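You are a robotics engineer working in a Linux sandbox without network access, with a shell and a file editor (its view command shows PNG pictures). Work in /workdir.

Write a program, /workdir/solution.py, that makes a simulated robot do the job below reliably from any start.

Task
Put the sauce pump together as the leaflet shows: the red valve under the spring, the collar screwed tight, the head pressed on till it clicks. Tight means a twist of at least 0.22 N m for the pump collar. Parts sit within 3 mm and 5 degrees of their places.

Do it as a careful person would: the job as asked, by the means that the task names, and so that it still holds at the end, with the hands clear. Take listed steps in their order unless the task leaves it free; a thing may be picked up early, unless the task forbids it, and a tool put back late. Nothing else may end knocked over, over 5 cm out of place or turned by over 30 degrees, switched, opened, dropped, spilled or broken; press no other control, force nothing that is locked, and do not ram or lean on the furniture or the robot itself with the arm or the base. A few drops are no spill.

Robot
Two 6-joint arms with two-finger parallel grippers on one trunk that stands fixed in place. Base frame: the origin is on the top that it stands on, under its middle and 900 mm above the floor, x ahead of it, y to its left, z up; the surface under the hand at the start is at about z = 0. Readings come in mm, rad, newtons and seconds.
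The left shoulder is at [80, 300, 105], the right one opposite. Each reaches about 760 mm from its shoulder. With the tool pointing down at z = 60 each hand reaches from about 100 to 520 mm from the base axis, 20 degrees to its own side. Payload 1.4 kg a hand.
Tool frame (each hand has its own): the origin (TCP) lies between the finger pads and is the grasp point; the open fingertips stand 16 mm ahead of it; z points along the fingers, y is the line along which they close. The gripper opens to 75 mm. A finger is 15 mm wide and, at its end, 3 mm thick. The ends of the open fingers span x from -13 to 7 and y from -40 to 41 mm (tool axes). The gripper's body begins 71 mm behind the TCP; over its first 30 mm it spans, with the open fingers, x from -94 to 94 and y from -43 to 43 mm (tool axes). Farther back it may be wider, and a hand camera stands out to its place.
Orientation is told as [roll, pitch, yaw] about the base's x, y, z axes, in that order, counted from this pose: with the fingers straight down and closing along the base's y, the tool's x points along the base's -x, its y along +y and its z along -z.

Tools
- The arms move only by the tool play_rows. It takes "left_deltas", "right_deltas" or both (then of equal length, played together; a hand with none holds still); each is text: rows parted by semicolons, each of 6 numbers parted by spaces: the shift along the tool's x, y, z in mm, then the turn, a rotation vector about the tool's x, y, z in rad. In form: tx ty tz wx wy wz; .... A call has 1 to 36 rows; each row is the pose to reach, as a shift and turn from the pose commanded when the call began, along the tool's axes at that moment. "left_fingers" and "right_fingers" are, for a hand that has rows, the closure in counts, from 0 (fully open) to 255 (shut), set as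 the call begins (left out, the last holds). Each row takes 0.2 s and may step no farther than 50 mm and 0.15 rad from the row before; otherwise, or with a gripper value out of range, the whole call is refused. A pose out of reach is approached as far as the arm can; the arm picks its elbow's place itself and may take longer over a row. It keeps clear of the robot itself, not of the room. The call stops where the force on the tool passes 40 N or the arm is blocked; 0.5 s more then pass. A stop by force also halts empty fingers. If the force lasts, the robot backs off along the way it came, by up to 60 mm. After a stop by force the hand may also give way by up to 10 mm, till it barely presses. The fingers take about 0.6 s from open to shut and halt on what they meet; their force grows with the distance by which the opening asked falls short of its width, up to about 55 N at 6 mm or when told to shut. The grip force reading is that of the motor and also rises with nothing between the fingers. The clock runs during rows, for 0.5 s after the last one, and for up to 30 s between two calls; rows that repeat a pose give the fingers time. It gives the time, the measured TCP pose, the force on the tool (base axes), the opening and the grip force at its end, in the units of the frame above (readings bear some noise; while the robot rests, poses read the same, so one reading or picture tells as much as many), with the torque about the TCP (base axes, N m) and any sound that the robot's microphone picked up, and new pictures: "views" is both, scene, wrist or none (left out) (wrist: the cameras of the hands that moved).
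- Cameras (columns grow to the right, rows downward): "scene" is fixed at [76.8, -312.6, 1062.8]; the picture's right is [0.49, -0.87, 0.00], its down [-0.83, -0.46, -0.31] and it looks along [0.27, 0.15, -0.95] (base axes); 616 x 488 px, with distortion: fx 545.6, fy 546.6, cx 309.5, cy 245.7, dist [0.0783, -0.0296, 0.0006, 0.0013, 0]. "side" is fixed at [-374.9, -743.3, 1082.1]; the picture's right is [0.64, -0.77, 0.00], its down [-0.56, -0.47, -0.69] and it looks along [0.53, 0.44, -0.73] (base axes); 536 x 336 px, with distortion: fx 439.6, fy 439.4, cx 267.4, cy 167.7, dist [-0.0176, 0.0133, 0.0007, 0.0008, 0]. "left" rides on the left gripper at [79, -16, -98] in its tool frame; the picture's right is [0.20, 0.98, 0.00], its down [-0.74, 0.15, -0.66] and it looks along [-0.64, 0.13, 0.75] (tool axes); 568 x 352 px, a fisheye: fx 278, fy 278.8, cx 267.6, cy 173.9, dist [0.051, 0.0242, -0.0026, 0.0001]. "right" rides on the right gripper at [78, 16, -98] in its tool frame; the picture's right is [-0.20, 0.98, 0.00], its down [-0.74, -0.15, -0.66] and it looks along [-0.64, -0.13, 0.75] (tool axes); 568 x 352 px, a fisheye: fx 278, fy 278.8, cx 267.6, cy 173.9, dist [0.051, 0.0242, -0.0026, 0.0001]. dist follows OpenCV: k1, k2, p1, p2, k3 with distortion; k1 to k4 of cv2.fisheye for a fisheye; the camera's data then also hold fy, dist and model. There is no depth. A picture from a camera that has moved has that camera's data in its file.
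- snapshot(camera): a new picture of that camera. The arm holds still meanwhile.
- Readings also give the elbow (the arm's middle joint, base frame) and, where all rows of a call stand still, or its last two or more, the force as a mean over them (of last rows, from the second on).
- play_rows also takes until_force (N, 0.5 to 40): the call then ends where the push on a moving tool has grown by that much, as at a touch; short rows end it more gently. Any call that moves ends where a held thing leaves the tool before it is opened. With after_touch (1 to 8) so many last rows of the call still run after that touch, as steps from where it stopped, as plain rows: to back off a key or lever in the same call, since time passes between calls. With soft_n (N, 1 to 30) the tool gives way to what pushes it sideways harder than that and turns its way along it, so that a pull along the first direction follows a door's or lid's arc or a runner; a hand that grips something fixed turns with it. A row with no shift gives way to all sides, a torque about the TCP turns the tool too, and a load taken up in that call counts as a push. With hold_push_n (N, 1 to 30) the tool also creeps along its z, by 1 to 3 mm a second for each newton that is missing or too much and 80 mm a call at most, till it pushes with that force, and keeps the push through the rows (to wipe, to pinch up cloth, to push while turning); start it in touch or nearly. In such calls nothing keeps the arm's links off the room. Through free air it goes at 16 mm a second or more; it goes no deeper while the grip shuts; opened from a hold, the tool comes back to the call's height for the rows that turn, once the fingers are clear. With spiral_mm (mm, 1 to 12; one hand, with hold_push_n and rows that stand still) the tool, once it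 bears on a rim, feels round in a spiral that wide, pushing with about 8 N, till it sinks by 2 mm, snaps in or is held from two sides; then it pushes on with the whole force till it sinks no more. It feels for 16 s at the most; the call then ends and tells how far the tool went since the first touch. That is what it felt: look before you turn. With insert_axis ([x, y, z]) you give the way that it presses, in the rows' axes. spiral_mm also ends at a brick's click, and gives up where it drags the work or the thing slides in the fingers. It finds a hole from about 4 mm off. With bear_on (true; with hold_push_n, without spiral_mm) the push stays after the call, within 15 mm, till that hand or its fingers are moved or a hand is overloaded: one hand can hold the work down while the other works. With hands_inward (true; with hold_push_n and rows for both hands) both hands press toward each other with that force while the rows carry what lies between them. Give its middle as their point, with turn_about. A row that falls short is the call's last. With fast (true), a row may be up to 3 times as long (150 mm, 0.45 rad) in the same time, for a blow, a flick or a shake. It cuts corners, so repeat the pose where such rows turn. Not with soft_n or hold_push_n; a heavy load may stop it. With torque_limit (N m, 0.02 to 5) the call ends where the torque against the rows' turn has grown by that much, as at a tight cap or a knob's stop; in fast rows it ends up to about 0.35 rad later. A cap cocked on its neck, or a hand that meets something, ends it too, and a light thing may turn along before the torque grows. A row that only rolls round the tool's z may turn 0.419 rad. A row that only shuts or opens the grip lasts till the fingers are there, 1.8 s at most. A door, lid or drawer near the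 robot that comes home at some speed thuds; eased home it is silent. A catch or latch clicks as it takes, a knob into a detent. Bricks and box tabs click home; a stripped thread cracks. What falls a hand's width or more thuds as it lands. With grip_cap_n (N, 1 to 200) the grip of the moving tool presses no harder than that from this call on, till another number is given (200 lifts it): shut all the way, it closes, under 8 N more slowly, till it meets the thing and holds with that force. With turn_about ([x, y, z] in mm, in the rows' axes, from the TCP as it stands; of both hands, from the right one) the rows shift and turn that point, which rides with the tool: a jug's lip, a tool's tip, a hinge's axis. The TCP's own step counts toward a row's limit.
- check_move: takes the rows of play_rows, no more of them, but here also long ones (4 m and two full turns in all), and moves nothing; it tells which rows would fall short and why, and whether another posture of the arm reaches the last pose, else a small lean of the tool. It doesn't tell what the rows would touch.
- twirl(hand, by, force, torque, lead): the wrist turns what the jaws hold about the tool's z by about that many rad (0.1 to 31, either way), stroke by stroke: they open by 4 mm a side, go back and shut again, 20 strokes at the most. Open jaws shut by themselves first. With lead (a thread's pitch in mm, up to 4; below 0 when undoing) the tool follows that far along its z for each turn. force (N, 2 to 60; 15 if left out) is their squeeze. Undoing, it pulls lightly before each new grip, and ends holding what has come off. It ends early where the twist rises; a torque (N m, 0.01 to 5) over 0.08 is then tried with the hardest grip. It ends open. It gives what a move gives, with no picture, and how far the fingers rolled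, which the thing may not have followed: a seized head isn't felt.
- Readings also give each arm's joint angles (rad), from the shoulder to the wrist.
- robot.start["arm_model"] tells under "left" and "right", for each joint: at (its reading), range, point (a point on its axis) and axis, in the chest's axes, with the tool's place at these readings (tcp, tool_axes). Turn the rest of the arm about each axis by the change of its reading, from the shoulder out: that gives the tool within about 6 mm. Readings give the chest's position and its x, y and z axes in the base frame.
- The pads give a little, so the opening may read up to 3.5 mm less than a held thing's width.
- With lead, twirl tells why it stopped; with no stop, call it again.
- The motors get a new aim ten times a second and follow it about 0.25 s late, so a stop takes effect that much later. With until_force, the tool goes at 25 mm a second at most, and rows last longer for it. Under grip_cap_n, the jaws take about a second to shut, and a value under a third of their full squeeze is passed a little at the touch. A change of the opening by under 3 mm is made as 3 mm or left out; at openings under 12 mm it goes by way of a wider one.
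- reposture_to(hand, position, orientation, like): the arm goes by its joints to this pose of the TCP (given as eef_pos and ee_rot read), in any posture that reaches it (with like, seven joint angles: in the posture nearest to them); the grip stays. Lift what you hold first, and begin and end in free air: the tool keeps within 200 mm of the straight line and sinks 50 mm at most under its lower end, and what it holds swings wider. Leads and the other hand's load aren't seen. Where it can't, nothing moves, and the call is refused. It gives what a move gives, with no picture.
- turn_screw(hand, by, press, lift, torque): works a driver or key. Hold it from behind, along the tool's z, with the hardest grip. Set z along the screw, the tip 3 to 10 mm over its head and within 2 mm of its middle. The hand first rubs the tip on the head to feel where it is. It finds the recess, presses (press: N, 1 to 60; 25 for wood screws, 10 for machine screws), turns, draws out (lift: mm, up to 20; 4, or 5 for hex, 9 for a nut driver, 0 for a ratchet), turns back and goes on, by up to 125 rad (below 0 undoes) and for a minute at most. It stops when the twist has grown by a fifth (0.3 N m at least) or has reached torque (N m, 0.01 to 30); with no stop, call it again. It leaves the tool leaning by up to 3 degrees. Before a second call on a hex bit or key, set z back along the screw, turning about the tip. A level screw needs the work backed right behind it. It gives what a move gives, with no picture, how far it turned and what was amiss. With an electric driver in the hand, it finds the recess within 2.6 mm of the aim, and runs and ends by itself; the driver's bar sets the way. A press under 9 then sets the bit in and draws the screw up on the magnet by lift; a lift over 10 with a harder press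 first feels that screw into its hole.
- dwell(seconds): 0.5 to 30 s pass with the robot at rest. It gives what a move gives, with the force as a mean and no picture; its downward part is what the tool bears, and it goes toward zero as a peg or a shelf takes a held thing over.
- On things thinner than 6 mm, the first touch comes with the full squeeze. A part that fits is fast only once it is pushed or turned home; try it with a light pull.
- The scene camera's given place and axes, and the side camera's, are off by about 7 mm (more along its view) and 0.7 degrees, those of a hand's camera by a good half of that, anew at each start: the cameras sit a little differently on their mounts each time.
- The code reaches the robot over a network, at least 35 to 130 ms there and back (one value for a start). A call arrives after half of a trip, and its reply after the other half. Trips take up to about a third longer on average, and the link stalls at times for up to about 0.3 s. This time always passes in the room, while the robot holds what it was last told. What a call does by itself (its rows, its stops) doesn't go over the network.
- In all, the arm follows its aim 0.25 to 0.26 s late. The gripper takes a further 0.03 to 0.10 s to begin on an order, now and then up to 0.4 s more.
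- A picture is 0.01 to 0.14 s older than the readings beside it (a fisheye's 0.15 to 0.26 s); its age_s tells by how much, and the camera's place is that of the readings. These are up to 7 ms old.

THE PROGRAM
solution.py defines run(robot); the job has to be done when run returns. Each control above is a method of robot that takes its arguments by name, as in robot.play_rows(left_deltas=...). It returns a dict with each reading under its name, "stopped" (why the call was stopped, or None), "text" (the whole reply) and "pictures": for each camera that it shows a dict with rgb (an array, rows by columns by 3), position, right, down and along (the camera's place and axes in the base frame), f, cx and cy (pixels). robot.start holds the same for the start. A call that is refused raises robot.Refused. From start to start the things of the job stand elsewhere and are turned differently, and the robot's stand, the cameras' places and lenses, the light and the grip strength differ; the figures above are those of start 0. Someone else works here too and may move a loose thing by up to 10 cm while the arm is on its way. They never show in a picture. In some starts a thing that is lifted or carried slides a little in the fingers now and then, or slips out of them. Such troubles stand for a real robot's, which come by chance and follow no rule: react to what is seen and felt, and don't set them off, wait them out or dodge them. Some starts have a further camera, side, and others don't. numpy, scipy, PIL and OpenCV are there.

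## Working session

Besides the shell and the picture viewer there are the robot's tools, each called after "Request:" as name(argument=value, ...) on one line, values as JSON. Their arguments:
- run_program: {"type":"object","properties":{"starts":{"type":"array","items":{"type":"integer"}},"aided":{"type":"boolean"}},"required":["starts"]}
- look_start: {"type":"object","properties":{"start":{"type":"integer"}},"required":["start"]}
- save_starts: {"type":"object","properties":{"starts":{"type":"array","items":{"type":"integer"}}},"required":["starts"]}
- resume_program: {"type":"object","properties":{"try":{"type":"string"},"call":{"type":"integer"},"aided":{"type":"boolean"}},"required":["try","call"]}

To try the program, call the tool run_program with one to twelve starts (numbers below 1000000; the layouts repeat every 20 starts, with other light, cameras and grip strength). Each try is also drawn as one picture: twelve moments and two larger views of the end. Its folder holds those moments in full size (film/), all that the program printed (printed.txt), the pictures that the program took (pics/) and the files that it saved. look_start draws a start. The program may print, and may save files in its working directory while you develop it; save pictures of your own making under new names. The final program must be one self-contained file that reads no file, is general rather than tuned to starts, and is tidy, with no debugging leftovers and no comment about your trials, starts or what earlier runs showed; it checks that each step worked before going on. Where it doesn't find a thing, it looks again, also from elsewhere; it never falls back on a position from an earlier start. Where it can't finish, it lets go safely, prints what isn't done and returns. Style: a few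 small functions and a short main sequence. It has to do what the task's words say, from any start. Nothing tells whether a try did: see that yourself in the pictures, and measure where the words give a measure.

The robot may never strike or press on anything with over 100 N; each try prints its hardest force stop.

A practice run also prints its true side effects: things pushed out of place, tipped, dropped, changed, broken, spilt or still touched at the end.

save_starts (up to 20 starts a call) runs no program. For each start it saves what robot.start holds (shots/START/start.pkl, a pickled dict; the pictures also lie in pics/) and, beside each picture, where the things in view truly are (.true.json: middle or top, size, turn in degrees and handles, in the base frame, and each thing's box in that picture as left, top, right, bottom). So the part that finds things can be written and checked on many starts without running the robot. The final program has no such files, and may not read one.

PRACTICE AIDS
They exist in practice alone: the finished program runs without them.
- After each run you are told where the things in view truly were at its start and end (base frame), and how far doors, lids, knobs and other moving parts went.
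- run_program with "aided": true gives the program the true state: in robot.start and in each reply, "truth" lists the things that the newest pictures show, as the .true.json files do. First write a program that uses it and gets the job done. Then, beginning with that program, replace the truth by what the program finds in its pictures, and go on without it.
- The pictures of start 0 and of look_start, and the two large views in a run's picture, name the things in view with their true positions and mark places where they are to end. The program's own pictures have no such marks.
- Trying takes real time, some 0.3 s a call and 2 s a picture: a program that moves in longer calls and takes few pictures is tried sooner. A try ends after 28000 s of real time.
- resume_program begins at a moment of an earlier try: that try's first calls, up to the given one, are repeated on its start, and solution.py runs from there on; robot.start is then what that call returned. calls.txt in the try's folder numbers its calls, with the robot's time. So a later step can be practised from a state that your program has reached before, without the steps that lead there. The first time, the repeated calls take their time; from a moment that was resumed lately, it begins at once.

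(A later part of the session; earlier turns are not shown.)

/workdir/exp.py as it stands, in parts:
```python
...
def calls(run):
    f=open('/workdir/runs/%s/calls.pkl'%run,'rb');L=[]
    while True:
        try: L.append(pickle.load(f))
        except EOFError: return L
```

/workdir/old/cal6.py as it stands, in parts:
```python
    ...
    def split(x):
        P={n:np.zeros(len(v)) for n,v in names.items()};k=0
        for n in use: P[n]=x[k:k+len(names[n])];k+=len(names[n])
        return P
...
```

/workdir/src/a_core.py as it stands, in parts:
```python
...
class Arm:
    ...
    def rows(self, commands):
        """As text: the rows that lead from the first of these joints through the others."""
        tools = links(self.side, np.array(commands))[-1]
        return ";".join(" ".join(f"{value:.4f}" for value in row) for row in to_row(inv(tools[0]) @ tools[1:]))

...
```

```bash
cd /workdir; cat src/c_see.py src/e_plan.py
```

```text
# ---------------------------------------------------------------- seeing

ANY = (-9, -8, 8, 9)
COLOURS = {  # for warmth, pinkness and brightness: where the likeness begins, is full, is still full, and ends
    "blue": ((-9, -8, -0.35, 0), ANY, ANY),
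    "cream": ((0, 0.15, 0.44, 0.56), (-0.36, -0.24, -0.06, 0.03), (-0.9, -0.4, 8, 9)),
    "pale": ((-0.35, -0.1, 0.42, 0.56), (-0.36, -0.24, 0.06, 0.15), (-0.9, -0.4, 8, 9)),
    "white": ((-0.25, -0.03, 0.15, 0.33), (-0.2, -0.09, 0.02, 0.12), (-0.5, -0.05, 8, 9)),
    "red": (ANY, (0.2, 0.55, 8, 9), ANY),
    "yellow": (ANY, (-9, -8, -0.45, -0.22), ANY),
    "brown": ((0.03, 0.25, 8, 9), (-0.05, 0.06, 0.35, 0.55), (-9, -8, 0.1, 0.5)),
    "black": ((-0.42, -0.15, 0.17, 0.42), (-0.22, -0.09, 0.07, 0.17), (-9, -8, -0.25, 0.2)),
    "coil": ((-9, -8, 0.35, 0.7), (-0.3, -0.15, 0.08, 0.2), ANY),
    "hole": (ANY, ANY, (-9, -8, -2.5, 0.8)),
    "steel": (ANY, ANY, ANY)}
STEPS = {"coil": 0.6, "hole": 0.12}  # these are told by a fall of their likeness across the edge


def ramp(value, low, high):
    return np.clip((value - low) / (high - low), 0, 1)


def blur(image, width):
    return cv2.GaussianBlur(image.astype(np.float32), (0, 0), width)


@lru_cache(maxsize=9)
def brightness(view):
    return (view.picture["rgb"].astype(np.float32) / 255) ** 1.5


@lru_cache(maxsize=32)
def likeness(view, colour):
    """For each pixel, from 0 to 1, how well it could be a surface of that colour; a coil is told by its glitter."""
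    balanced = blur(view.picture["rgb"] * view.balance, 2.5 if colour == "coil" else 0.7)
    red, green, blue = np.moveaxis(np.log((balanced + 8) / 128), -1, 0)
    shares = [np.interp(measure, knots, (0, 1, 1, 0))
              for measure, knots in zip((red - blue, red + blue - 2 * green, green), COLOURS[colour])]
    if colour == "coil":
        grey = blur(np.sqrt(view.picture["rgb"].mean(2) / 255), 0.5)
        closed, opened = (cv2.morphologyEx(grey, kind, np.ones((7, 7))) for kind in (cv2.MORPH_CLOSE, cv2.MORPH_OPEN))
        glitter = blur(closed - opened, 1)
        shares.append(ramp(glitter + cv2.morphologyEx(glitter, cv2.MORPH_OPEN, np.ones((6, 6))), 0.04, 0.26))
    return np.prod(shares, axis=0).astype(np.float32)


def shown(view, points, covers):
    """Whether the points lie in the picture with none of the covers before them."""
    pixels, (rows, columns, _) = view.project(points), view.picture["rgb"].shape
    inside = (pixels > 3).all(-1) & (pixels < [columns - 4, rows - 4]).all(-1)
    for cover in covers + hands(view):
        inside[inside] = ~cover.hides(place(view.pose), points[inside])
    return inside


@dataclass
class Edges:
    """Points of a thing's outline in one picture: their places in the thing's frame, their pixels and outward normals,
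    the length of outline that each stands for, and from 0 to 1 how much the picture looks like that edge at OFFSETS."""
    local: np.ndarray
    pixels: np.ndarray
    normals: np.ndarray
    lengths: np.ndarray
    signs: np.ndarray

    def moves(self, view, pose, camera=None):
        """By how many pixels each point moves outwards when the thing takes this pose."""
        return ((view.project(apply(pose, self.local), camera) - self.pixels) * self.normals).sum(-1)


def edge_signs(view, colour, pixels, normals, offsets):
    lines, beside = pixels[:, None] + offsets[:, None] * normals[:, None], normals[:, None, ::-1] * [1, -1]
    inside, outside = (sample(likeness(view, colour), lines + k * normals[:, None]) for k in (-2, 2))
    gate = ramp(inside - outside, 0, STEPS[colour]) if colour in STEPS else inside * (1 - 0.6 * outside)
    image = likeness(view, colour) if colour == "coil" else brightness(view)
    profiles = sum(sample(image, lines + k * beside) for k in (-1, 0, 1)).reshape(*inside.shape, -1) / 3
    change = norm(np.gradient(profiles, 0.5, axis=1), axis=-1) / (norm(profiles, axis=-1) + 0.3)
    crest = cv2.dilate(np.nan_to_num(change), np.ones((1, 7)))
    return np.nan_to_num(gate * (change / (crest + 1e-6)) ** 2 * crest / (crest + 0.025))


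def find_edges(view, thing, covers, offsets):
    found = [(np.zeros((0, 3)), np.zeros((0, 2)), np.zeros((0, 2)), np.zeros(0), np.zeros((0, len(offsets))))]
    for colour, local, outwards, along in thing.outline(place(view.pose)):
        points, outwards, along = apply(thing.pose, local), outwards @ thing.pose[:3, :3].T, along @ thing.pose[:3, :3].T
        kept = shown(view, points, covers) & shown(view, points + 1.5 * unit(outwards), covers)
        if kept.any():
            pixels, normals = pixels_across(view, points[kept], outwards[kept], unit(along[kept]))
            lengths = norm(view.project((points + along)[kept]) - pixels, axis=1)
            found.append((local[kept], pixels, normals, lengths, edge_signs(view, colour, pixels, normals, offsets)))
    return Edges(*map(np.concatenate, zip(*found)))


def fit(views, thing, freedoms, covers, scales=(1, 0.3), slack=0.6):
    """The pose near the thing's own in which its outline best lies on edges in the pictures, and what share of it does.

    Each freedom is a row of shift and turn, in the thing's frame, by about which the pose may be off;
    the pictures may disagree by about slack mm."""
    random, best = np.random.default_rng(0), np.zeros(len(freedoms))
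    for scale in scales:
        if not views:
            return thing.pose, 0.0
        poses = thing.pose @ from_row((best + 0.01 * np.eye(len(best) + 1, len(best), -1)) @ freedoms)
        nearest = min(norm(place(view.pose) - place(poses[0])) / view.picture["f"] for view in views)
        spread = max(norm(to_row(from_row(freedoms))[:, :3], axis=1).max(), 40 * abs(freedoms[:, 3:]).max())
        count = int(np.clip(5 * scale * spread / nearest, 10, 160))
        edges = [find_edges(view, thing.at(poses[0]), covers, np.arange(-count, count + 1) / 2) for view in views]
        slopes = 200 * np.hstack([edge.moves(view, poses[1:]) for edge, view in zip(edges, views)]).astype(np.float32)
        lengths, signs = np.hstack([edge.lengths for edge in edges]), np.vstack([edge.signs for edge in edges])
        if lengths.sum() < 20:
            return poses[0], 0.0
        steps, middles = np.zeros((1, len(best))), np.arange(len(signs)) * signs.shape[1] + count + 0.5
        for noise in scale * 0.55 ** np.arange(7):
            width = max(0.25 * noise * np.median(norm(slopes, axis=0)), slack / nearest)
            soft = cv2.GaussianBlur(cv2.dilate(signs, np.ones((1, 2 * int(width) + 1))), (0, 1), width + 0.3)
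            tries = steps[random.integers(len(steps), size=500)] + noise * random.normal(size=(500, len(best)))
            tries = np.vstack([steps, tries])
            totals = soft.take((middles + np.clip(tries.astype(np.float32) @ slopes, -count, count)).astype(int)) @ lengths
            order = np.argsort(1.5 * ((best + tries) ** 2).sum(1) - totals)[:15]
            steps = tries[order]
        best = best + steps[0]
    return thing.pose @ from_row(best @ freedoms), totals[order[0]] / (lengths.sum() + 30)


def freedoms(shifts, turns, pivot=0 * Z, axes=np.eye(3)):
    """Shifts along three axes and turns about them in degrees, with the turns about the pivot; all in a thing's frame."""
    turned = np.array(turns)[:, None] * DEG * axes
    rows = np.block([[np.array(shifts)[:, None] * axes, 0 * axes], [np.cross(pivot, turned), turned]])
    return rows[rows.any(1)]


def glimpse(view, thing, point, covers, reach=3.0, sway=0.0):
    """The pose of a thing as this one picture shows it, and how well it fits; it may sway about a point of its own."""
    ray = unit(place(thing.pose @ shift(point)) - place(view.pose))
    across = unit(np.cross(Z, ray))
    axes = np.array([across, np.cross(ray, across), ray]) @ thing.pose[:3, :3]
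    square = thing.name in ("crock", "lid")
    loose = np.vstack([freedoms((reach, reach, 1 + square), (0, 0, sway), point, axes), freedoms(0 * Z, 1.5 * square * Z, point)])
    return fit([view], thing, loose, covers, (1, 0.4, 0.15), 0.2)


def outline_errors(view, thing, covers, spread):
    """Finds a thing's outline within about spread mm; returns its errors, in spreads, as a function of its and the camera's pose."""
    reach = max(1.5, spread * view.picture["f"] / norm(place(thing.pose) - place(view.pose)))
    offsets = np.arange(-2 * reach - 2, 2 * reach + 2.1, 0.5)
    edges = find_edges(view, thing, covers, offsets)
    found, strength = strongest_step(edges.signs, offsets, reach)
    return lambda pose, camera: ramp(strength, 0.1, 0.5) / reach * (edges.moves(view, pose, camera) - found)


def fit_pair(views, things, looses, points, covers, wide=1.0, riding=False):
    """The poses of a part and of what it goes on that two pictures agree on, each with how well it fits.

    The looses are their freedoms, and the points lie where they matter. If riding, the part follows the other thing."""
    def state(x):
        own, other, camera = (from_row(some @ loose) for some, loose in zip(np.split(x, cuts), looses))
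        poses = [things[0].pose @ own, things[1].pose @ other]
        poses[0] = poses[1] @ inv(things[1].pose) @ poses[0] if riding else poses[0]
        return poses, [views[0].pose, second @ camera]

    def residuals(x):
        poses, cameras = state(x)
        return 0.4 * np.concatenate([errors(poses[j], cameras[k]) for (k, j), errors in outlines.items()])

    looses = [*looses, freedoms((2.5, 2.5, 2.5), (0.3, 0.3, 0.3), 170 * Z)]
    cuts, second, outlines = np.cumsum([len(loose) for loose in looses[:2]]), views[1].pose, {}
    x, scores = np.zeros(sum(map(len, looses))), np.zeros((2, 2))
    for reach, (k, j) in itertools.product((wide, 0.4), ((0, 1), (1, 1), (0, 0), (1, 0))):
        poses, cameras = state(x)
        views[1].move_to(cameras[1])
        around, sway = covers + [things[1 - j].at(poses[1 - j])], abs(looses[j][:, 3:]).max() / DEG
        seen, scores[k, j] = glimpse(views[k], things[j].at(poses[j]), points[j], around, reach * (1.5 + 1.5 * j), reach * sway)
        outlines[k, j] = outline_errors(views[k], things[j].at(seen), around, 0.7)
        x = robust_step(residuals, x)
    views[1].move_to(second)
    return [*zip(state(x)[0], scores.mean(0))]


def find_board(scene):
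    points = np.transpose(grid(np.arange(50, 650, 5), np.arange(-650, 650, 5), [BOARD_TOP]))
    blue = np.nan_to_num(sample(likeness(scene, "blue"), scene.project(points))).reshape(120, -1)
    middle = points[cv2.blur(blue, (124, 52), borderType=cv2.BORDER_CONSTANT).argmax()]
    board = Thing("board", BOARD, shift(middle * [1, 1, 0]))
    pose, score = fit([scene], board, freedoms((25, 25, 15), (0, 0, 3)), [])
    if score < 0.15:
        raise Trouble("the board is not in sight")
    return board.at(shift(-pose[2, 3] * Z) @ pose)


def resting(part, pose, board):
    """The pose, raised or lowered until the part just lies on the board or the top."""
    points = apply(pose, np.vstack([solid.skin for solid in part.solids]))
    floor = BOARD_TOP * (board.distance(points * [1, 1, 0] + 6 * Z) < 0)
    return shift((floor - points[:, 2]).max() * Z) @ pose


def likely_places(views, part, board, covers):
    """Where over the board and beside it the pictures agree on the part's colour, the best first."""
    body, step = part.solids[0], 4
    size = np.ptp(body.corners, axis=0)
    flat = apply(board.pose, np.transpose(grid(np.arange(-220, 210, step), np.arange(-400, 400, step), [0])))
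    votes = []
    for height in np.linspace(size.min() / 2, BOARD_TOP + body.centre[2], 3):
        points = flat + height * Z
        seen = np.array([shown(view, points, covers) / norm(points - place(view.pose), axis=1) for view in views])
        likes = np.nan_to_num([sample(likeness(view, body.colour), view.project(points)) for view in views])
        share = ((seen * likes).sum(0) / (seen.sum(0) + 0.002)).reshape(-1, 200)
        votes.append(blur(share ** 2, size[0] / 5 / step) - 0.7 * blur(share ** 2, size[0] / step))
    votes = np.max(votes, axis=0)
    peaks = ((votes == cv2.dilate(votes, np.ones((int(size[0] / step) | 1,) * 2))) & (votes > 0.02)).ravel()
    for cover in covers:
        peaks[peaks] = cover.distance(flat[peaks] + (BOARD_TOP + 7) * Z) > 4
    order = np.argsort(-votes.ravel()[peaks])
    return flat[peaks][order], votes.ravel()[peaks][order]


def best_views(views, point, covers, count):
    seeing = [view for view in views if shown(view, point[None], covers)[0]]
    return sorted(seeing, key=lambda view: norm(place(view.pose) - point) / view.picture["f"])[:count]


def ways_to_lie(part, point, board):
    """Poses in which a part may rest about here: upright, tipped over the board's rim, or on its side."""
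    around = np.arange(12) * 30 * DEG
    spins = turn(Z, around[:3] if part.name in ("crock", "lid") else around if part.name == "head" else around[:1])
    turns, size = [spins], np.ptp(part.solids[0].corners, axis=0)
    rim, ahead, left = board.distance(point + np.array([0 * X, X, Y]) + 6 * Z)
    if size[0] < 60 and size[2] < 30 and -8 < rim < size[0] / 2:
        turns.append(turn(unit(np.array([rim - left, ahead - rim, 0])), 24 * DEG) @ spins)
    if part.turns == 24:
        turns.append(turn(Z, around[:6] if part.reversible else around) @ turn(Y, (72 if size[2] > 60 else 90) * DEG))
    return [resting(part, shift(point) @ turned @ shift(-part.solids[0].centre), board) for turned in np.vstack(turns)]


def refit(views, part, pose, board, covers, reach=4.0):
    """Fits a part's pose to the nearest pictures; it is taken to lie flat unless it fits much better aslant."""
    views, covers = best_views(views, place(pose @ shift(part.middle)), covers, 8), covers + [board]
    pose, score = fit(views, part.at(pose), freedoms([reach] * 3, (8, 8, 8 * (part.turns < 24)), part.middle), covers)
    level = turn(unit(np.cross(Z, pose[:3, 2])) @ pose[:3, :3], -wrap(tilt(pose), 90 * DEG))
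    flat = resting(part, pose @ shift(part.middle) @ level @ shift(-part.middle), board)
    spin = 5 * (part.turns < 24 or abs(flat[2, 2]) < 0.5)
    flat, flat_score = fit(views, part.at(flat), freedoms((reach / 2, reach / 2, 1), spin * Z, part.middle, flat[:3, :3]), covers)
    return (flat, flat_score) if flat_score > 0.88 * score else (pose, 0.88 * score)


def find(views, part, board, covers):
    """Poses that the part may be in, each with how well it fits, the best first."""
    size = np.ptp(part.solids[0].corners, axis=0)
    places, votes = likely_places(views, part, board, covers)
    loose, found = freedoms(np.clip(size / 4, 4, 25), (10, 10, 15 * (part.turns < 24)), part.middle), []
    for point, vote in zip(places[:8], votes):
        if vote < 0.25 * votes[0] or any(score > 0.47 for _, score in found):
            break
        near = best_views(views, point + (BOARD_TOP + part.middle[2]) * Z, covers, 5)
        rough = [fit(near, part.at(pose), loose, covers + [board], (1, 0.4)) for pose in ways_to_lie(part, point, board)]
        fine = [refit(views, part, pose, board, covers, size.max() / 20 + 2) for pose, _ in best_first(rough)[:2]]
        found.append(best_first(fine)[0])
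    return best_first(found)


def find_near(views, part, poses, covers):
    """The best fit of a part near any of these poses."""
    loose = freedoms((2, 2, 4), (4, 4, 10 * (part.turns < 24)), part.middle)
    return best_first([fit(best_views(views, place(pose @ shift(part.length * Z)), covers, 6), part.at(pose), loose, covers)
                       for pose in poses])[0]


def best_first(fits):
    return sorted(fits, key=lambda result: -result[1])


def label_shares(views, crock, covers):
    """For each of the crock's four sides, how much of a dark label's border the pictures show there; NaN if they cannot."""
    around = unit(np.transpose(grid([0], np.linspace(-1, 1, 12), np.linspace(-1, 1, 12))))
    border, shares = around / abs(around).max(1, keepdims=True), []
    for side in crock.pose @ turn(Z, np.arange(4) * 90 * DEG):
        inner, outer = (apply(side, [57, 0, 53] + border * size) for size in ([0, 30, 18], [0, 44, 32]))
        steps = [np.zeros(0)]
        for view in (view for view in views if unit(place(view.pose) - place(side @ shift(53 * Z))) @ side[:3, 0] > 0.3):
            inside, outside = (sample(blur(view.picture["rgb"][..., 1], 0.7), view.project(points)) for points in (inner, outer))
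            steps.append(ramp(outside / (inside + 1), 1.15, 1.5)[shown(view, inner, covers) & shown(view, outer, covers)])
        shares.append(np.hstack(steps).mean() if len(np.hstack(steps)) > 70 else np.nan)
    return np.array(shares)
# ---------------------------------------------------------------- planning

TIGHT = 0.42  # the twist that is given to the collar, in N m
BACK_OFF, LIFT, SPARE = 55.0, 35.0, 18.0  # the way in along the fingers, the way up, and the opening beyond a part's width
HOVER = 5.0  # how high over a rim a part is lined up with it
GRAZING = -100
SPINS = turn(Z, np.arange(0, 360, 15) * DEG)


@dataclass
class Grasps:
    """Ways to hold a part, as arrays over heading and kind: the tool in the part's frame, the width held, and merit."""
    tools: np.ndarray
    widths: np.ndarray
    merits: np.ndarray


@cache
def grasps_of(part):
    """Across the part's axis at each of its grips and at any lean, and by its two ends."""
    kinds = [(height, width, lean, 0, rank) for rank, (height, width) in enumerate(part.grips) for lean in range(-145, 146, 10)]
    kinds += [(part.middle[2], part.length, 90, roll, 4) for roll in (-90, 90) if part.length < 50]
    height, width, lean, roll, rank = np.array(kinds, float).T
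    tools = SPINS[:, None] @ tool_pose(height[:, None] * Z, 0, lean * DEG, roll * DEG) @ shift(-PINCH)
    widths = np.tile(width, (len(SPINS), 1))
    unlike = len(SPINS) // part.turns
    gaps = clearance(hand(tools[:unlike].reshape(-1, 4, 4), widths[:unlike].reshape(-1, 1) + 3), [part.at(np.eye(4))], 1.0)
    return Grasps(tools, widths, np.float32(np.where(np.resize(gaps, widths.shape) > 0.7, -rank, -np.inf)))


def ease(arm, stations, wanted, obstacles):
    """How comfortably the arm takes all stations, each a pair of tool poses and openings; -inf where it cannot,
    and far below zero where it might graze something."""
    joints = [arm.model.solve(tools[wanted]) for tools, _ in stations]
    slack = np.min([room(q) for q in joints], axis=0)
    gaps = np.where(slack > 0.04, 10.0, -9)
    for q, (_, openings) in zip(joints, stations):
        open_ = gaps > -3
        if open_.any():
            movers = limbs(arm, q[open_], np.minimum(openings[wanted][open_, None], 75))
            gaps[open_] = np.minimum(gaps[open_], clearance(movers, obstacles, 10.0))
    scores = np.full(wanted.shape, -np.inf, np.float32)
    scores[wanted] = np.where(gaps > -3, np.minimum(slack, 0.3) / 0.1 + gaps / 2 + GRAZING * (gaps < 3) * (1.3 - gaps / 20), -np.inf)
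    return scores


def ease_at_rest(arms, pose, grasps, obstacles):
    """For each arm and grasp: the ease of taking a part up from this pose, or of setting it down there."""
    tools, opening = pose @ grasps.tools, grasps.widths + SPARE
    stations = [(tools, opening), (tools @ shift(-0.4 * BACK_OFF * Z), opening), (tools @ shift(-BACK_OFF * Z), opening + 75),
                (shift(LIFT * Z) @ tools, grasps.widths)]
    lean = np.pi - tilt(tools)
    wanted = np.isfinite(grasps.merits).any(0) & (lean < 50 * DEG + place(tools)[..., 2] / 150)
    return np.array([ease(arm, stations, wanted, obstacles) - abs(lean - 20 * DEG) / (30 * DEG) for arm in arms], np.float32)


def lowest_hold(part, tools):
    """How far down on the pump the part can be carried, with the tool held like this in the part's frame."""
    fingertips = apply(tools, FINGER[:6])[..., 2].min(-1)
    return np.maximum(part.seat, (part.mouth if part.peg else part.seat) + 1.5 - fingertips)


def arrival(part):
    """The height on the pump to which a part is brought before it is looked at."""
    return part.mouth + 16 + part.gates[0].blocked / 2


def steep(arm, grasps):
    """Whether the hand's camera looks down on the part rather than at its side."""
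    return unit(place(grasps.tools @ arm.model.mount - grasps.tools @ shift(PINCH)))[..., 2] > np.cos(38 * DEG)


def ease_at_pump(arms, part, crock, grasps, obstacles):
    """The same for putting it on the pump. It is better if the hand's camera sees what the part goes into, and if
    the other arm can look along the line on which the fingers close, as a part may swing about that line."""
    height, lean = lowest_hold(part, grasps.tools), np.pi - tilt(grasps.tools)
    low, high = crock @ shift(height[..., None] * Z) @ grasps.tools, crock @ shift(arrival(part) * Z) @ grasps.tools
    opening = grasps.widths + SPARE
    stations = [(low, opening), (high, grasps.widths), (low @ shift(-BACK_OFF * Z), opening)]
    wanted = np.isfinite(grasps.merits) & (height <= part.free) & (lean < 110 * DEG) & (abs(grasps.tools[..., 2, 1]) < 0.5)
    below = place(inv(grasps.tools @ arms[0].model.mount) @ shift(-12 * Z))
    unseen = ramp(abs(np.arctan2(below[..., 1], below[..., 2])), 28 * DEG, 36 * DEG)
    merits = -abs(lean - 20 * DEG) / (20 * DEG) - 3 * steep(arms[0], grasps) - 4 * unseen
    return np.array([ease(arm, stations, wanted, obstacles) + merits
                     + 3 * abs(low[..., :2, 1] @ unit(place(crock)[:2] - [80, -300 * arm.side])) for arm in arms], np.float32)


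def spun(eases):
    """The eases for each of the SPINS that the part may be given."""
    return np.array([np.roll(eases, -k, -2) for k in range(len(SPINS))])


def same_poses(part, pose):
    return [pose] + part.reversible * [pose @ shift(2 * part.middle) @ turn(X, np.pi)]


@dataclass
class Carry:
    """One taking up and setting down: the part as it lies and as it is to lie, and the tool in its frame."""
    score: float
    arm: Arm
    start: np.ndarray
    end: np.ndarray
    tool: np.ndarray
    width: float


def best_carry(arms, grasps, starts, taking, ends, putting):
    """Taking and putting hold the eases at each of the starts and ends."""
    scores = np.array(taking)[:, None] + putting + grasps.merits
    start, end, arm, *grasp = np.unravel_index(scores.argmax(), scores.shape)
    return Carry(scores.max(), arms[arm], starts[start], ends[end], grasps.tools[tuple(grasp)], grasps.widths[tuple(grasp)])


def stops_at(spot, arms, part, board, grasps, obstacles):
    """Ways to leave a part at a spot: upright, tipped so that it falls upright, or on its side.

    For each: its poses over all spins, the ease of putting it so, and of taking it up again."""
    def eases(way):
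        pose = resting(part, shift(spot) @ way @ shift(-part.middle), board)
        fits = clearance([part.at(pose @ SPINS)], obstacles) > 1
        return pose @ SPINS, spun(ease_at_rest(arms, pose, grasps, obstacles)) + np.float32(np.where(fits, 0, -np.inf))[:, None, None, None]

    poses, upright = eases(np.eye(4))
    stops = [(poses, upright + 6, upright)]
    for spin in SPINS[::3]:
        if part.length < 30:
            stops.append((*eases(spin @ turn(Y, 30 * DEG) @ inv(spin)), upright))
        if part.name != "lid":
            poses, lying = eases(spin @ turn(Y, -90 * DEG))
            stops.append((poses, lying - 2, lying))
    return stops


def free_spots(part, board, things):
    """Places on the board with room all round for the part and a hand, the roomiest first."""
    spots = apply(board.pose, np.transpose(grid(np.arange(-80, 81, 20), np.arange(-250, 251, 25), [BOARD_TOP])))
    gaps = np.min([thing.distance(spots + 14 * Z) for thing in things if thing.name not in ("top", "board")], axis=0)
    gaps, chosen = np.minimum(gaps, 90) - norm(spots - place(part.pose), axis=1) / 20, []
    for spot in spots[np.argsort(-gaps)]:
        if all(norm(spot - other) > 90 for other in chosen):
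            chosen.append(spot)
    return chosen[:3]


def axis_grasps(arms, crock, heights, opening, obstacles):
    """For each arm and lean: the tool poses all round the pump at the first height, and its ease at all heights."""
    for arm, lean in itertools.product(arms, (15, 22, 30)):
        tools = [crock @ tool_pose(height * Z, np.arange(72) * 5 * DEG, lean * DEG) @ shift(-PINCH) for height in heights]
        stations = [(poses, np.full(72, opening)) for poses in (*tools, tools[0] @ shift(-BACK_OFF * Z))]
        yield arm, tools[0], ease(arm, stations, np.ones(72, bool), obstacles)


def route(arm, goal, obstacles):
    """Joints to pass on a free way to the goal: straight, or raised at the shoulder, or by ever wider detours."""
    def gaps(path):
        movers = limbs(arm, path, arm.opening() if arm.load else 75)
        if arm.load:
            movers.append(arm.load.at(arm.model.tool(path) @ arm.hold))
        return clearance(movers, obstacles, 30.0)

    def free(a, b):
        path = arm.between(a, b, 12)
        from_ends = norm(place(arm.model.tool(path))[:, None] - place(arm.model.tool(ends)), axis=-1)
        needed = np.minimum((np.minimum(at_ends, 22) - 3 + 0.12 * from_ends).min(1), 25)
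        return room(b) > 0.02 and (gaps(path) >= needed).all()

    ends, random = np.array([arm.joints(), goal]), np.random.default_rng(0)
    at_ends, trees = gaps(ends), [[[ends[0]]], [[goal]]]
    if free(*ends):
        return [goal]
    for attempt in range(240):
        own, other = trees[attempt % 2], trees[1 - attempt % 2]
        way = own[random.integers(len(own)) * (attempt > 20)]
        stop = way[-1] - min(0.12 * (attempt // 2 + 1), 0.6) * np.eye(6)[1] if attempt < 10 else \
            way[-1] + random.normal([0, -0.2, 0, 0, 0, 0], 0.3)
        if free(way[-1], stop):
            own.append(way + [stop])
            for rest in sorted(other, key=lambda rest: norm(rest[-1] - stop))[:3]:
                if free(stop, rest[-1]):
                    return (own[-1] + rest[::-1])[::1 - 2 * (attempt % 2)][1:]
    raise NoWay(f"the {arm.name} arm has no free way")


def lookouts(arm, target, distances, aside):
    """Joints from which the arm's camera sees a point just beyond its fingertips, or that far to their side; with the camera's places."""
    heading, lean, roll, distance = grid(np.arange(0, 360, 12) * DEG, np.arange(5, 70, 10) * DEG,
                                         np.arange(-100, 101, 50) * DEG, distances)
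    eye = place(arm.model.mount)
    joints = arm.model.solve(tool_pose(target, heading, lean, roll) @ shift(-eye - distance[:, None] * unit(55 * Z + aside * Y - eye)))
    joints = joints[room(joints) > 0.08]
    return joints, place(arm.model.tool(joints) @ arm.model.mount)
```

```bash
cd /workdir; grep -h "NOT ALL" runs/045_start*/log.txt | sed 's/.*would fall short: row [0-9]* (row [0-9]*: //' | sed 's/short by.*mm and/ /' | cut -c1-60 | sed 's/[0-9]\.[0-9]* rad.*//' | sort | uniq -c; python - <<'E'
from exp import *
L=calls('045_start147')
for n,c,k,r in L:
    if c=='check_move' and n in(98,171,176):
        print(n,r['text'][:600]);rows=np.array([[float(x) for x in s.split()] for s in k['right_deltas' if n!=171 else 'left_deltas'].split(';')]);print(rows[14:24]);print(norm(rows[:,3:],axis=1))
E
```

```text
      1   84    NOT ALLOWED left left hand would fall short: row 17,
      1   85    NOT ALLOWED left left hand would fall short: row 17,
      1   86    NOT ALLOWED left left hand would fall short: row 17,
      1   87    NOT ALLOWED left left hand would fall short: row 17,
      1   88    NOT ALLOWED left left hand would fall short: row 17,
      1   96    NOT ALLOWED left left hand would fall short: row 17,
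      1   96   NOT ALLOWED left left hand would fall short: row 16, 
      1   97    NOT ALLOWED left left hand would fall short: row 17,
      1   98    NOT ALLOWED left left hand would fall short: row 17,
      1   99    NOT ALLOWED left left hand would fall short: row 17,
      1  100    NOT ALLOWED left left hand would fall short: row 17,
      1  102     NOT ALLOWED right right hand would fall short: row 
      1  103     NOT ALLOWED right right hand would fall short: row 
      1  138   NOT ALLOWED left left hand would fall short: row 19, 
      1  139   NOT ALLOWED left left hand would fall short: row 18, 
      1  157   NOT ALLOWED left left hand would fall short: row 18, 
      1  344     NOT ALLOWED left left hand would fall short: row 16
      1  405    NOT ALLOWED left left hand would fall short: row 18,
      1  406    NOT ALLOWED left left hand would fall short: row 18,
      1  407    NOT ALLOWED left left hand would fall short: row 18,
      1  408    NOT ALLOWED left left hand would fall short: row 18,
      1  409    NOT ALLOWED left left hand would fall short: row 18,
      1  439     NOT ALLOWED right right hand would fall short: row 
      1  440     NOT ALLOWED right right hand would fall short: row 
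      1  441     NOT ALLOWED right right hand would fall short: row 
      1  464     NOT ALLOWED right right hand would fall short: row 
      1  465     NOT ALLOWED right right hand would fall short: row 
      1  484     NOT ALLOWED right right hand would fall short: row 
      1  496    NOT ALLOWED right right hand would fall short: row 2
      1  638    NOT ALLOWED right right hand would fall short: row 2
      1  639    NOT ALLOWED right right hand would fall short: row 2
      1  640    NOT ALLOWED right right hand would fall short: row 2
      1  641    NOT ALLOWED right right hand would fall short: row 2
      1  642    NOT ALLOWED right right hand would fall short: row 2
      1  695    NOT ALLOWED right right hand would fall short: row 1
      1  696    NOT ALLOWED right right hand would fall short: row 1
      1  697    NOT ALLOWED right right hand would fall short: row 1
      1  698    NOT ALLOWED right right hand would fall short: row 1
      1  699    NOT ALLOWED right right hand would fall short: row 1
      1  750    NOT ALLOWED left left hand would fall short: row 17,
      1  751    NOT ALLOWED left left hand would fall short: row 17,
      1  752    NOT ALLOWED left left hand would fall short: row 17,
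      1  753    NOT ALLOWED left left hand would fall short: row 17,
      1  754    NOT ALLOWED left left hand would fall short: row 17,
      1  779     NOT ALLOWED right right hand would fall short: row 
      1  790     NOT ALLOWED right right hand would fall short: row 
      1  791     NOT ALLOWED right right hand would fall short: row 
      1  796     NOT ALLOWED right right hand would fall short: row 
      1  797     NOT ALLOWED right right hand would fall short: row 
      1  798     NOT ALLOWED right right hand would fall short: row 
      1  799     NOT ALLOWED right right hand would fall short: row 
      1  800     NOT ALLOWED right right hand would fall short: row 
      1  814    NOT ALLOWED left left hand would fall short: row 17,
      1  815    NOT ALLOWED left left hand would fall short: row 17,
      1  816    NOT ALLOWED left left hand would fall short: row 17,
      1  817    NOT ALLOWED left left hand would fall short: row 17,
      1  818    NOT ALLOWED left left hand would fall short: row 17,
      1  831     NOT ALLOWED right right hand would fall short: row 
      1  935     NOT ALLOWED left left hand would fall short: row 5,
      1  936     NOT ALLOWED left left hand would fall short: row 5,
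      1  937     NOT ALLOWED left left hand would fall short: row 5,
      1  938     NOT ALLOWED left left hand would fall short: row 5,
     67 joint 4 at its end (1 is at the shoulder);   
     15 joint 4, 6 at its end (1 is at the shoulder);   
     25 joint 6 at its end (1 is at the shoulder);   
      7 the arm can't take that pose from this posture;   
      7 the arm is stretched;   
      3 the arm would meet the other arm;   
98 right hand would fall short: row 21 (row 21: the arm can't take that pose from this posture; short by 67.0 mm and 5.829 rad; another posture of the arm reaches the last pose)
[[ 163.17  443.01 -108.38   -0.51   -0.56   -2.05]
 [ 215.8   464.83 -124.31   -0.55   -0.62   -2.2 ]
 [ 272.99  479.24 -141.36   -0.59   -0.7    -2.35]
 [ 333.71  485.36 -159.05   -0.63   -0.78   -2.5 ]
 [ 396.82  482.51 -176.84   -0.67   -0.87   -2.64]
 [ 461.04  470.23 -194.14   -0.71   -0.98   -2.78]
 [ 525.    448.28 -210.34    0.72    1.06    2.8 ]
 [ 587.31  416.68 -224.79    0.68    1.07    2.63]
 [ 587.31  416.68 -224.79    0.68    1.07    2.63]
 [ 619.33  421.13 -169.45    0.57    0.94    2.65]]
[0.16 0.24 0.25 0.35 0.49 0.65 0.81 0.98 1.15 1.32 1.49 1.66 1.84 2.01 2.18 2.35 2.52 2.7  2.86 3.03 3.08 2.92 2.92 2.87 2.87]
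171 left hand would fall short: row 19 (row 19: joint 4 at its end (1 is at the shoulder); short by 49.0 mm and 5.061 rad; another posture of the arm reaches the last pose)
[[ 150.53 -389.16 -195.99    0.98   -0.79    2.07]
 [ 193.8  -405.95 -220.43    1.09   -0.88    2.21]
 [ 240.57 -416.09 -246.29    1.2    -0.97    2.34]
 [ 290.01 -418.85 -273.16    1.31   -1.08    2.46]
 [ 341.14 -413.61 -300.58   -1.4     1.18   -2.51]
 [ 367.01 -407.86 -314.33   -1.38    1.17   -2.41]
 [ 386.88 -423.16 -290.05   -1.36    1.08   -2.45]
 [ 425.33 -448.   -237.4    -1.32    0.9    -2.53]
 [ 461.5  -464.78 -180.15   -1.27    0.71   -2.6 ]
 [ 494.69 -473.18 -119.37   -1.21    0.52   -2.66]]
[0.08 0.24 0.24 0.33 0.49 0.67 0.86 1.05 1.25 1.44 1.64 1.84 2.03 2.23 2.42 2.61 2.8  2.99 3.1  3.01 3.01 2.99 2.98 2.97 2.97]
176 right hand would fall short: row 21 (row 21: the arm is stretched; short by 62.0 mm and 5.376 rad; another posture of the arm reaches the last pose)
[[ 115.41  475.56 -107.47   -0.47   -0.95   -2.02]
 [ 163.92  502.14 -131.65   -0.51   -1.06   -2.14]
 [ 217.14  521.72 -157.77   -0.55   -1.19   -2.25]
 [ 274.16  533.44 -185.38   -0.6    -1.32   -2.35]
 [ 333.98  536.56 -213.94   -0.64   -1.47   -2.44]
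 [ 395.45  530.54 -242.88   -0.68   -1.63   -2.51]
 [ 457.38  515.04 -271.58    0.7     1.72    2.45]
 [ 457.38  515.04 -271.58    0.7     1.72    2.45]
 [ 496.19  529.74 -215.46    0.63    1.57    2.51]
 [ 531.21  537.95 -155.65    0.57    1.42    2.55]]
[0.06 0.12 0.16 0.33 0.51 0.69 0.88 1.06 1.24 1.42 1.6  1.77 1.95 2.12 2.28 2.45 2.61 2.76 2.92 3.06 3.08 3.08 3.02 2.97 2.97]
```

```bash
cd /workdir; F='find \|refit\|shares\|located\|arrive\|twist\|NOT ALL'; grep -v "$F" runs/045_start146/log.txt | awk '$1>=225' | cut -c1-170 | head -90
```

```text
 228    watch d249 down 30 off-y 6
 230    sight lid 0.48/0.46 at [-3.3 -1.3 14.9] t1.5  dp [-0.3  2.6  0.4] dt [ 1.7 -0.4  0.7] TRUE [ -2.   2. 134.] t2 dy-127 
 234    sight lid 0.52/0.48 at [1.3 1.3 5. ] t0.3  dp [-0.4  0.5  0.3] dt [-1.1  1.2 -0.1] TRUE [  1.  -1. 124.] t1 dy-126 
 237    sight lid 0.52/0.48 at [1.  1.3 4.2] t0.3  dp [-0.2 -0.1  0. ] dt [ 0.2 -0.4  0.1] TRUE [  1.  -1. 123.] t0 dy-126 
 240    sight lid 0.52/0.47 at [-0.6  0.5  5.6] t0.3  dp [ 0.  -0.1  0.3] dt [-0.1  0.2 -0. ] TRUE [  0.   0. 125.] t1 dy-125 
 248     lower f9 left -1.3 maxF 4 [ 2.9 -0.1  2.6] off [-0.3  0.1]
 250     sight lid 0.47/0.44 at [ -0.2   0.7 -15.4] t0.3  dp [-0.4 -0.3 -0. ] dt [-0.9 -0.1  0.1] TRUE [  0.   0. 104.] t1 dy-125 L [ 0.  0. 94.] t0 dy1
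 250    ENTER True
 272   lower f24 left 5.6 maxF 25 [ 1.3 -0.3  3.3] off [3.5 2.1]
 276    watch d220 down 33 off-y 4
 278   INSPECT 0.43/0.53 [-0.4  0.8 37.1] t0.5 y29.7 TRUE [ 1.  1. 37.] t2 dy-126 L [ 0.  0. 94.] t0 dy1 crock  63.] t0 y14 err [ 2.8 -0.3  1. ] T t0 y13
 278  PRESS
 285   approach right lid 0.46 [-1.  -0.2  0.1]
 301   lower f24 left 11.2 maxF 24 [1.1 1.6 1.9] off [ 1.9 -1.6]
 308    watch d193 down 14 off-y 5
 310   INSPECT 0.36/0.44 [-0.7  0.2 34.7] t0.4 y-0.0 TRUE [ 1.  1. 34.] t0 dy-127 L [ 0.  0. 94.] t0 dy1 crock .   63.] t0 y14 err [2.8 0.5 0.9] T t0 y13
 310 MOUNT valve cpu 141 t 653 mem 249
 310  BRING
 310   plan valve True right score 15.87 lean 25 h 17 end t0 [455. -42.  18.] t0 y90 err [ 4.   1.  -2.4] T t0 y90
 316   approach right valve 0.50 [-0.8 -4.1  1. ]
 320   closed 19.40 21.00
 326    watch d249 down 30 off-y 5
 328    sight barrel 0.38/0.47 at [-2.  -2.8 17.6] t0.3  dp [-0.4 -0.3  1.9] dt [ 0.8 -0.4 -0.9] TRUE [ -4.   1. 148.] t0 dy120 
 332    sight barrel 0.38/0.45 at [0.  0.4 4.4] t0.1  dp [-0.4 -0.3  0.4] dt [-1.   0.3  0.3] TRUE [  0.   0. 134.] t0 dy120 
 341     lower f13 left 4.1 maxF 16 [ 1.5 -0.1  0.8] off [0.5 0.6]
 343     sight barrel 0.04/0.46 0.11/0.46 at [-1.   1.9 -3.2] t0.3  dp [0. 0. 0.] dt [-0.8 -0.1  0.4] TRUE [  1.   1. 127.] t1 dy120 L [ 0.  0. 94.] t0 dy1
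 343    ENTER False
 347    sight barrel 0.34/0.33 at [ 4.9 -3.3  1. ] t1.1  dp [-0.4 -0.3  0.6] dt [0.7 4.7 3.7] TRUE [ -3.  -1. 134.] t1 dy120 
 351    sight barrel 0.34/0.31 at [ 2.3 -0.3  5.4] t0.3  dp [-0.6 -0.5  0.8] dt [-1.2  1.7  0.3] TRUE [  0.   3. 139.] t1 dy118 
 354    sight barrel 0.37/0.33 at [-0.3  2.5  7.3] t0.6  dp [-0.2 -0.2  0.2] dt [-0.6 -1.1 -0.3] TRUE [  1.   6. 140.] t1 dy118 
 357    sight barrel 0.37/0.33 at [-0.2  0.6  3.6] t0.2  dp [-0.  -0.1  0. ] dt [-0.6 -0.6  0.2] TRUE [ -1.   5. 137.] t1 dy118 
 365     lower f15 left 4.9 maxF 18 [-2.1 -1.  -4.3] off [ 2.  -0.3]
 367     sight barrel 0.03/0.33 0.08/0.31 at [ 1.4 -0.2 -2.8] t0.4  dp [0. 0. 0.] dt [1.7 0.8 0.7] TRUE [  0.   4. 131.] t1 dy118 L [-1.  5. 97.] t3 dy1
 367    ENTER False
 371    sight barrel 0.39/0.32 at [ 0.6 -1.2  4.1] t1.4  dp [ 0.1 -0.   0.1] dt [-1.2  0.7 -0.3] TRUE [ -2.   5. 138.] t1 dy118 
 375    sight barrel 0.38/0.33 at [-1.9  0.9  5. ] t0.2  dp [-0.2 -0.1  0.4] dt [-1.  -0.7 -0.2] TRUE [ -1.   8. 139.] t1 dy120 
 378    sight barrel 0.39/0.33 at [-1.3 -0.7  4. ] t0.1  dp [-0.3 -0.3  0.5] dt [ 0.4 -0.9  0.5] TRUE [ -2.   6. 138.] t0 dy119 
 387     lower f17 left 4.2 maxF 21 [-0.8 -0.9  0.2] off [0.8 0.5]
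 389     sight barrel 0.02/0.31 0.09/0.31 at [ 1.3 -0.7 -3.5] t0.2  dp [0. 0. 0.] dt [0.5 1.9 0.7] TRUE [ -2.   4. 131.] t1 dy119 L [-2.  5. 97.] t3 dy1
 389    ENTER False
 393    sight barrel 0.37/0.33 at [1.1 0.  5.4] t1.1  dp [-0.4 -0.3  0.6] dt [-1.2 -0.2  0.3] TRUE [ -3.   5. 140.] t1 dy119 
 402     lower f19 left 4.3 maxF 20 [-2.8 -1.7 -3.3] off [ 2.2 -0.6]
 404     sight barrel 0.04/0.35 0.11/0.31 at [ 0.6  1.5 -3. ] t0.9  dp [0. 0. 0.] dt [ 1.3 -1.2  0.4] TRUE [ -1.   6. 131.] t1 dy119 L [-2.  7. 97.] t3 dy1
 404    ENTER False
 409    sight barrel 0.37/0.34 at [1.3 1.6 4.4] t0.1  dp [-0.5 -0.3  0.7] dt [-1.9  2.   0.2] TRUE [  0.   6. 139.] t0 dy118 
 412    sight barrel 0.36/0.34 at [-0.4  1.7  2.8] t0.2  dp [ 0.8  0.4 -0.4] dt [-1.3 -0.4  0.6] TRUE [ -3.   7. 139.] t0 dy118 
 415    sight barrel 0.38/0.33 at [-0.5  1.   5. ] t0.7  dp [0.6 0.3 0. ] dt [-0.3 -0.1  0.5] TRUE [ -5.   7. 142.] t1 dy118 
 424     lower f19 left 4.9 maxF 19 [2.6 0.  1.3] off [0.2 0.7]
 426     sight barrel 0.07/0.33 0.10/0.32 at [-1.8  0.8 -2.1] t0.4  dp [0. 0. 0.] dt [-0.1  0.5  0.1] TRUE [ -6.   8. 134.] t0 dy118 L [-2.  8. 97.] t3 dy0
 426    ENTER False
 430    sight barrel 0.38/0.31 at [ 0.4 -3.4  5.2] t1.1  dp [-0.2 -0.3  0.2] dt [ 0.5 -0.2 -0. ] TRUE [ -9.   5. 142.] t1 dy118 
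 434    sight barrel 0.38/0.32 at [-1.   1.   5.5] t0.4  dp [-0.  -0.2  0.2] dt [ 0.  -1.2 -0. ] TRUE [ -4.   7. 142.] t1 dy120 
 437    sight barrel 0.36/0.31 at [ 0.2 -0.3  5. ] t0.3  dp [-0.  -0.2  0.4] dt [-0.   0.3  0.2] TRUE [ -5.   5. 142.] t1 dy119 
 445     lower f19 left 4.4 maxF 19 [ 0.4  0.3 -0.6] off [-0.8 -0.3]
 447     sight barrel 0.06/0.32 0.08/0.31 at [-0.7  0.2 -2.4] t0.2  dp [0. 0. 0.] dt [-0.4 -0.4 -0.3] TRUE [ -5.   6. 134.] t1 dy119 L [-2.  8. 97.] t3 dy0
 453     lower f16 left 5.0 maxF 17 [ 0.1  1.4 -0.6] off [0. 1.]
 455     sight barrel 0.06/0.32 0.12/0.31 at [-0.7  0.2 -2.1] t0.8  dp [0. 0. 0.] dt [0.  1.1 0.1] TRUE [ -5.   6. 134.] t1 dy118 L [-2.  8. 97.] t3 dy0
 455    ENTER False
 460    sight barrel 0.38/0.31 at [0.3 1.  4.5] t0.3  dp [-0.  -0.2  0.1] dt [-0.1  0.6 -0.1] TRUE [ -4.   6. 141.] t0 dy118 
 468     lower f19 left 4.7 maxF 20 [-0.7 -0.4 -1.8] off [ 1.9 -2.2]
 470     sight barrel 0.09/0.34 0.13/0.32 at [ 0.8  1.5 -2.1] t0.4  dp [0. 0. 0.] dt [ 1.8 -1.8 -0.2] TRUE [ -2.   6. 134.] t0 dy118 L [-2.  8. 97.] t3 dy0
 470    ENTER False
 474    sight barrel 0.38/0.32 at [ 0.2 -1.8  4.7] t1.3  dp [-0.  -0.1 -0. ] dt [-0.9  1.   0.3] TRUE [ -6.   6. 141.] t1 dy118 
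 478    sight barrel 0.40/0.32 at [-1.5  0.4  4.6] t0.1  dp [ 0.1 -0.1 -0.1] dt [-0.4 -0.1 -0.2] TRUE [ -5.   8. 141.] t1 dy118 
 481    sight barrel 0.38/0.32 at [-1.4 -0.2  4.5] t0.1  dp [ 0.2 -0.1  0.3] dt [ 0.1 -0.2  0.1] TRUE [ -5.   7. 141.] t1 dy117 
 489     lower f19 left 4.6 maxF 22 [-1.   0.  -1.1] off [0.3 0.8]
 491     sight barrel 0.07/0.31 0.12/0.31 at [-1.7 -1.6 -2.1] t0.9  dp [0. 0. 0.] dt [ 0.7 -0.4 -0.3] TRUE [ -6.   8. 134.] t1 dy117 L [-2.  8. 97.] t3 dy0
 491    ENTER False
 492    TROUBLE the valve does not go in
 492  FREE_HANDS
 495   SET_DOWN
 496    TROUBLE the right arm has no free way
 496  FREE_HANDS
 499   SET_DOWN
 499    TROUBLE the right arm has no free way
 499  FREE_HANDS
 502   SET_DOWN
 502    TROUBLE the right arm has no free way
 502  FREE_HANDS
 502 OOPS ['File "solution 7 run', 'g_work 336 mount'] KeyboardInterrupt: too many troubles
 505 END lid [-2.  8. 97.] t3 dy0; barrel [-1. 10. 38.] t3 dy-128; valve [ -8.   6. 153.] t2 dy117; spring [-153. -142.    0.] t0 dy153; plunger [  14. -130.    0.] t0 dy
```

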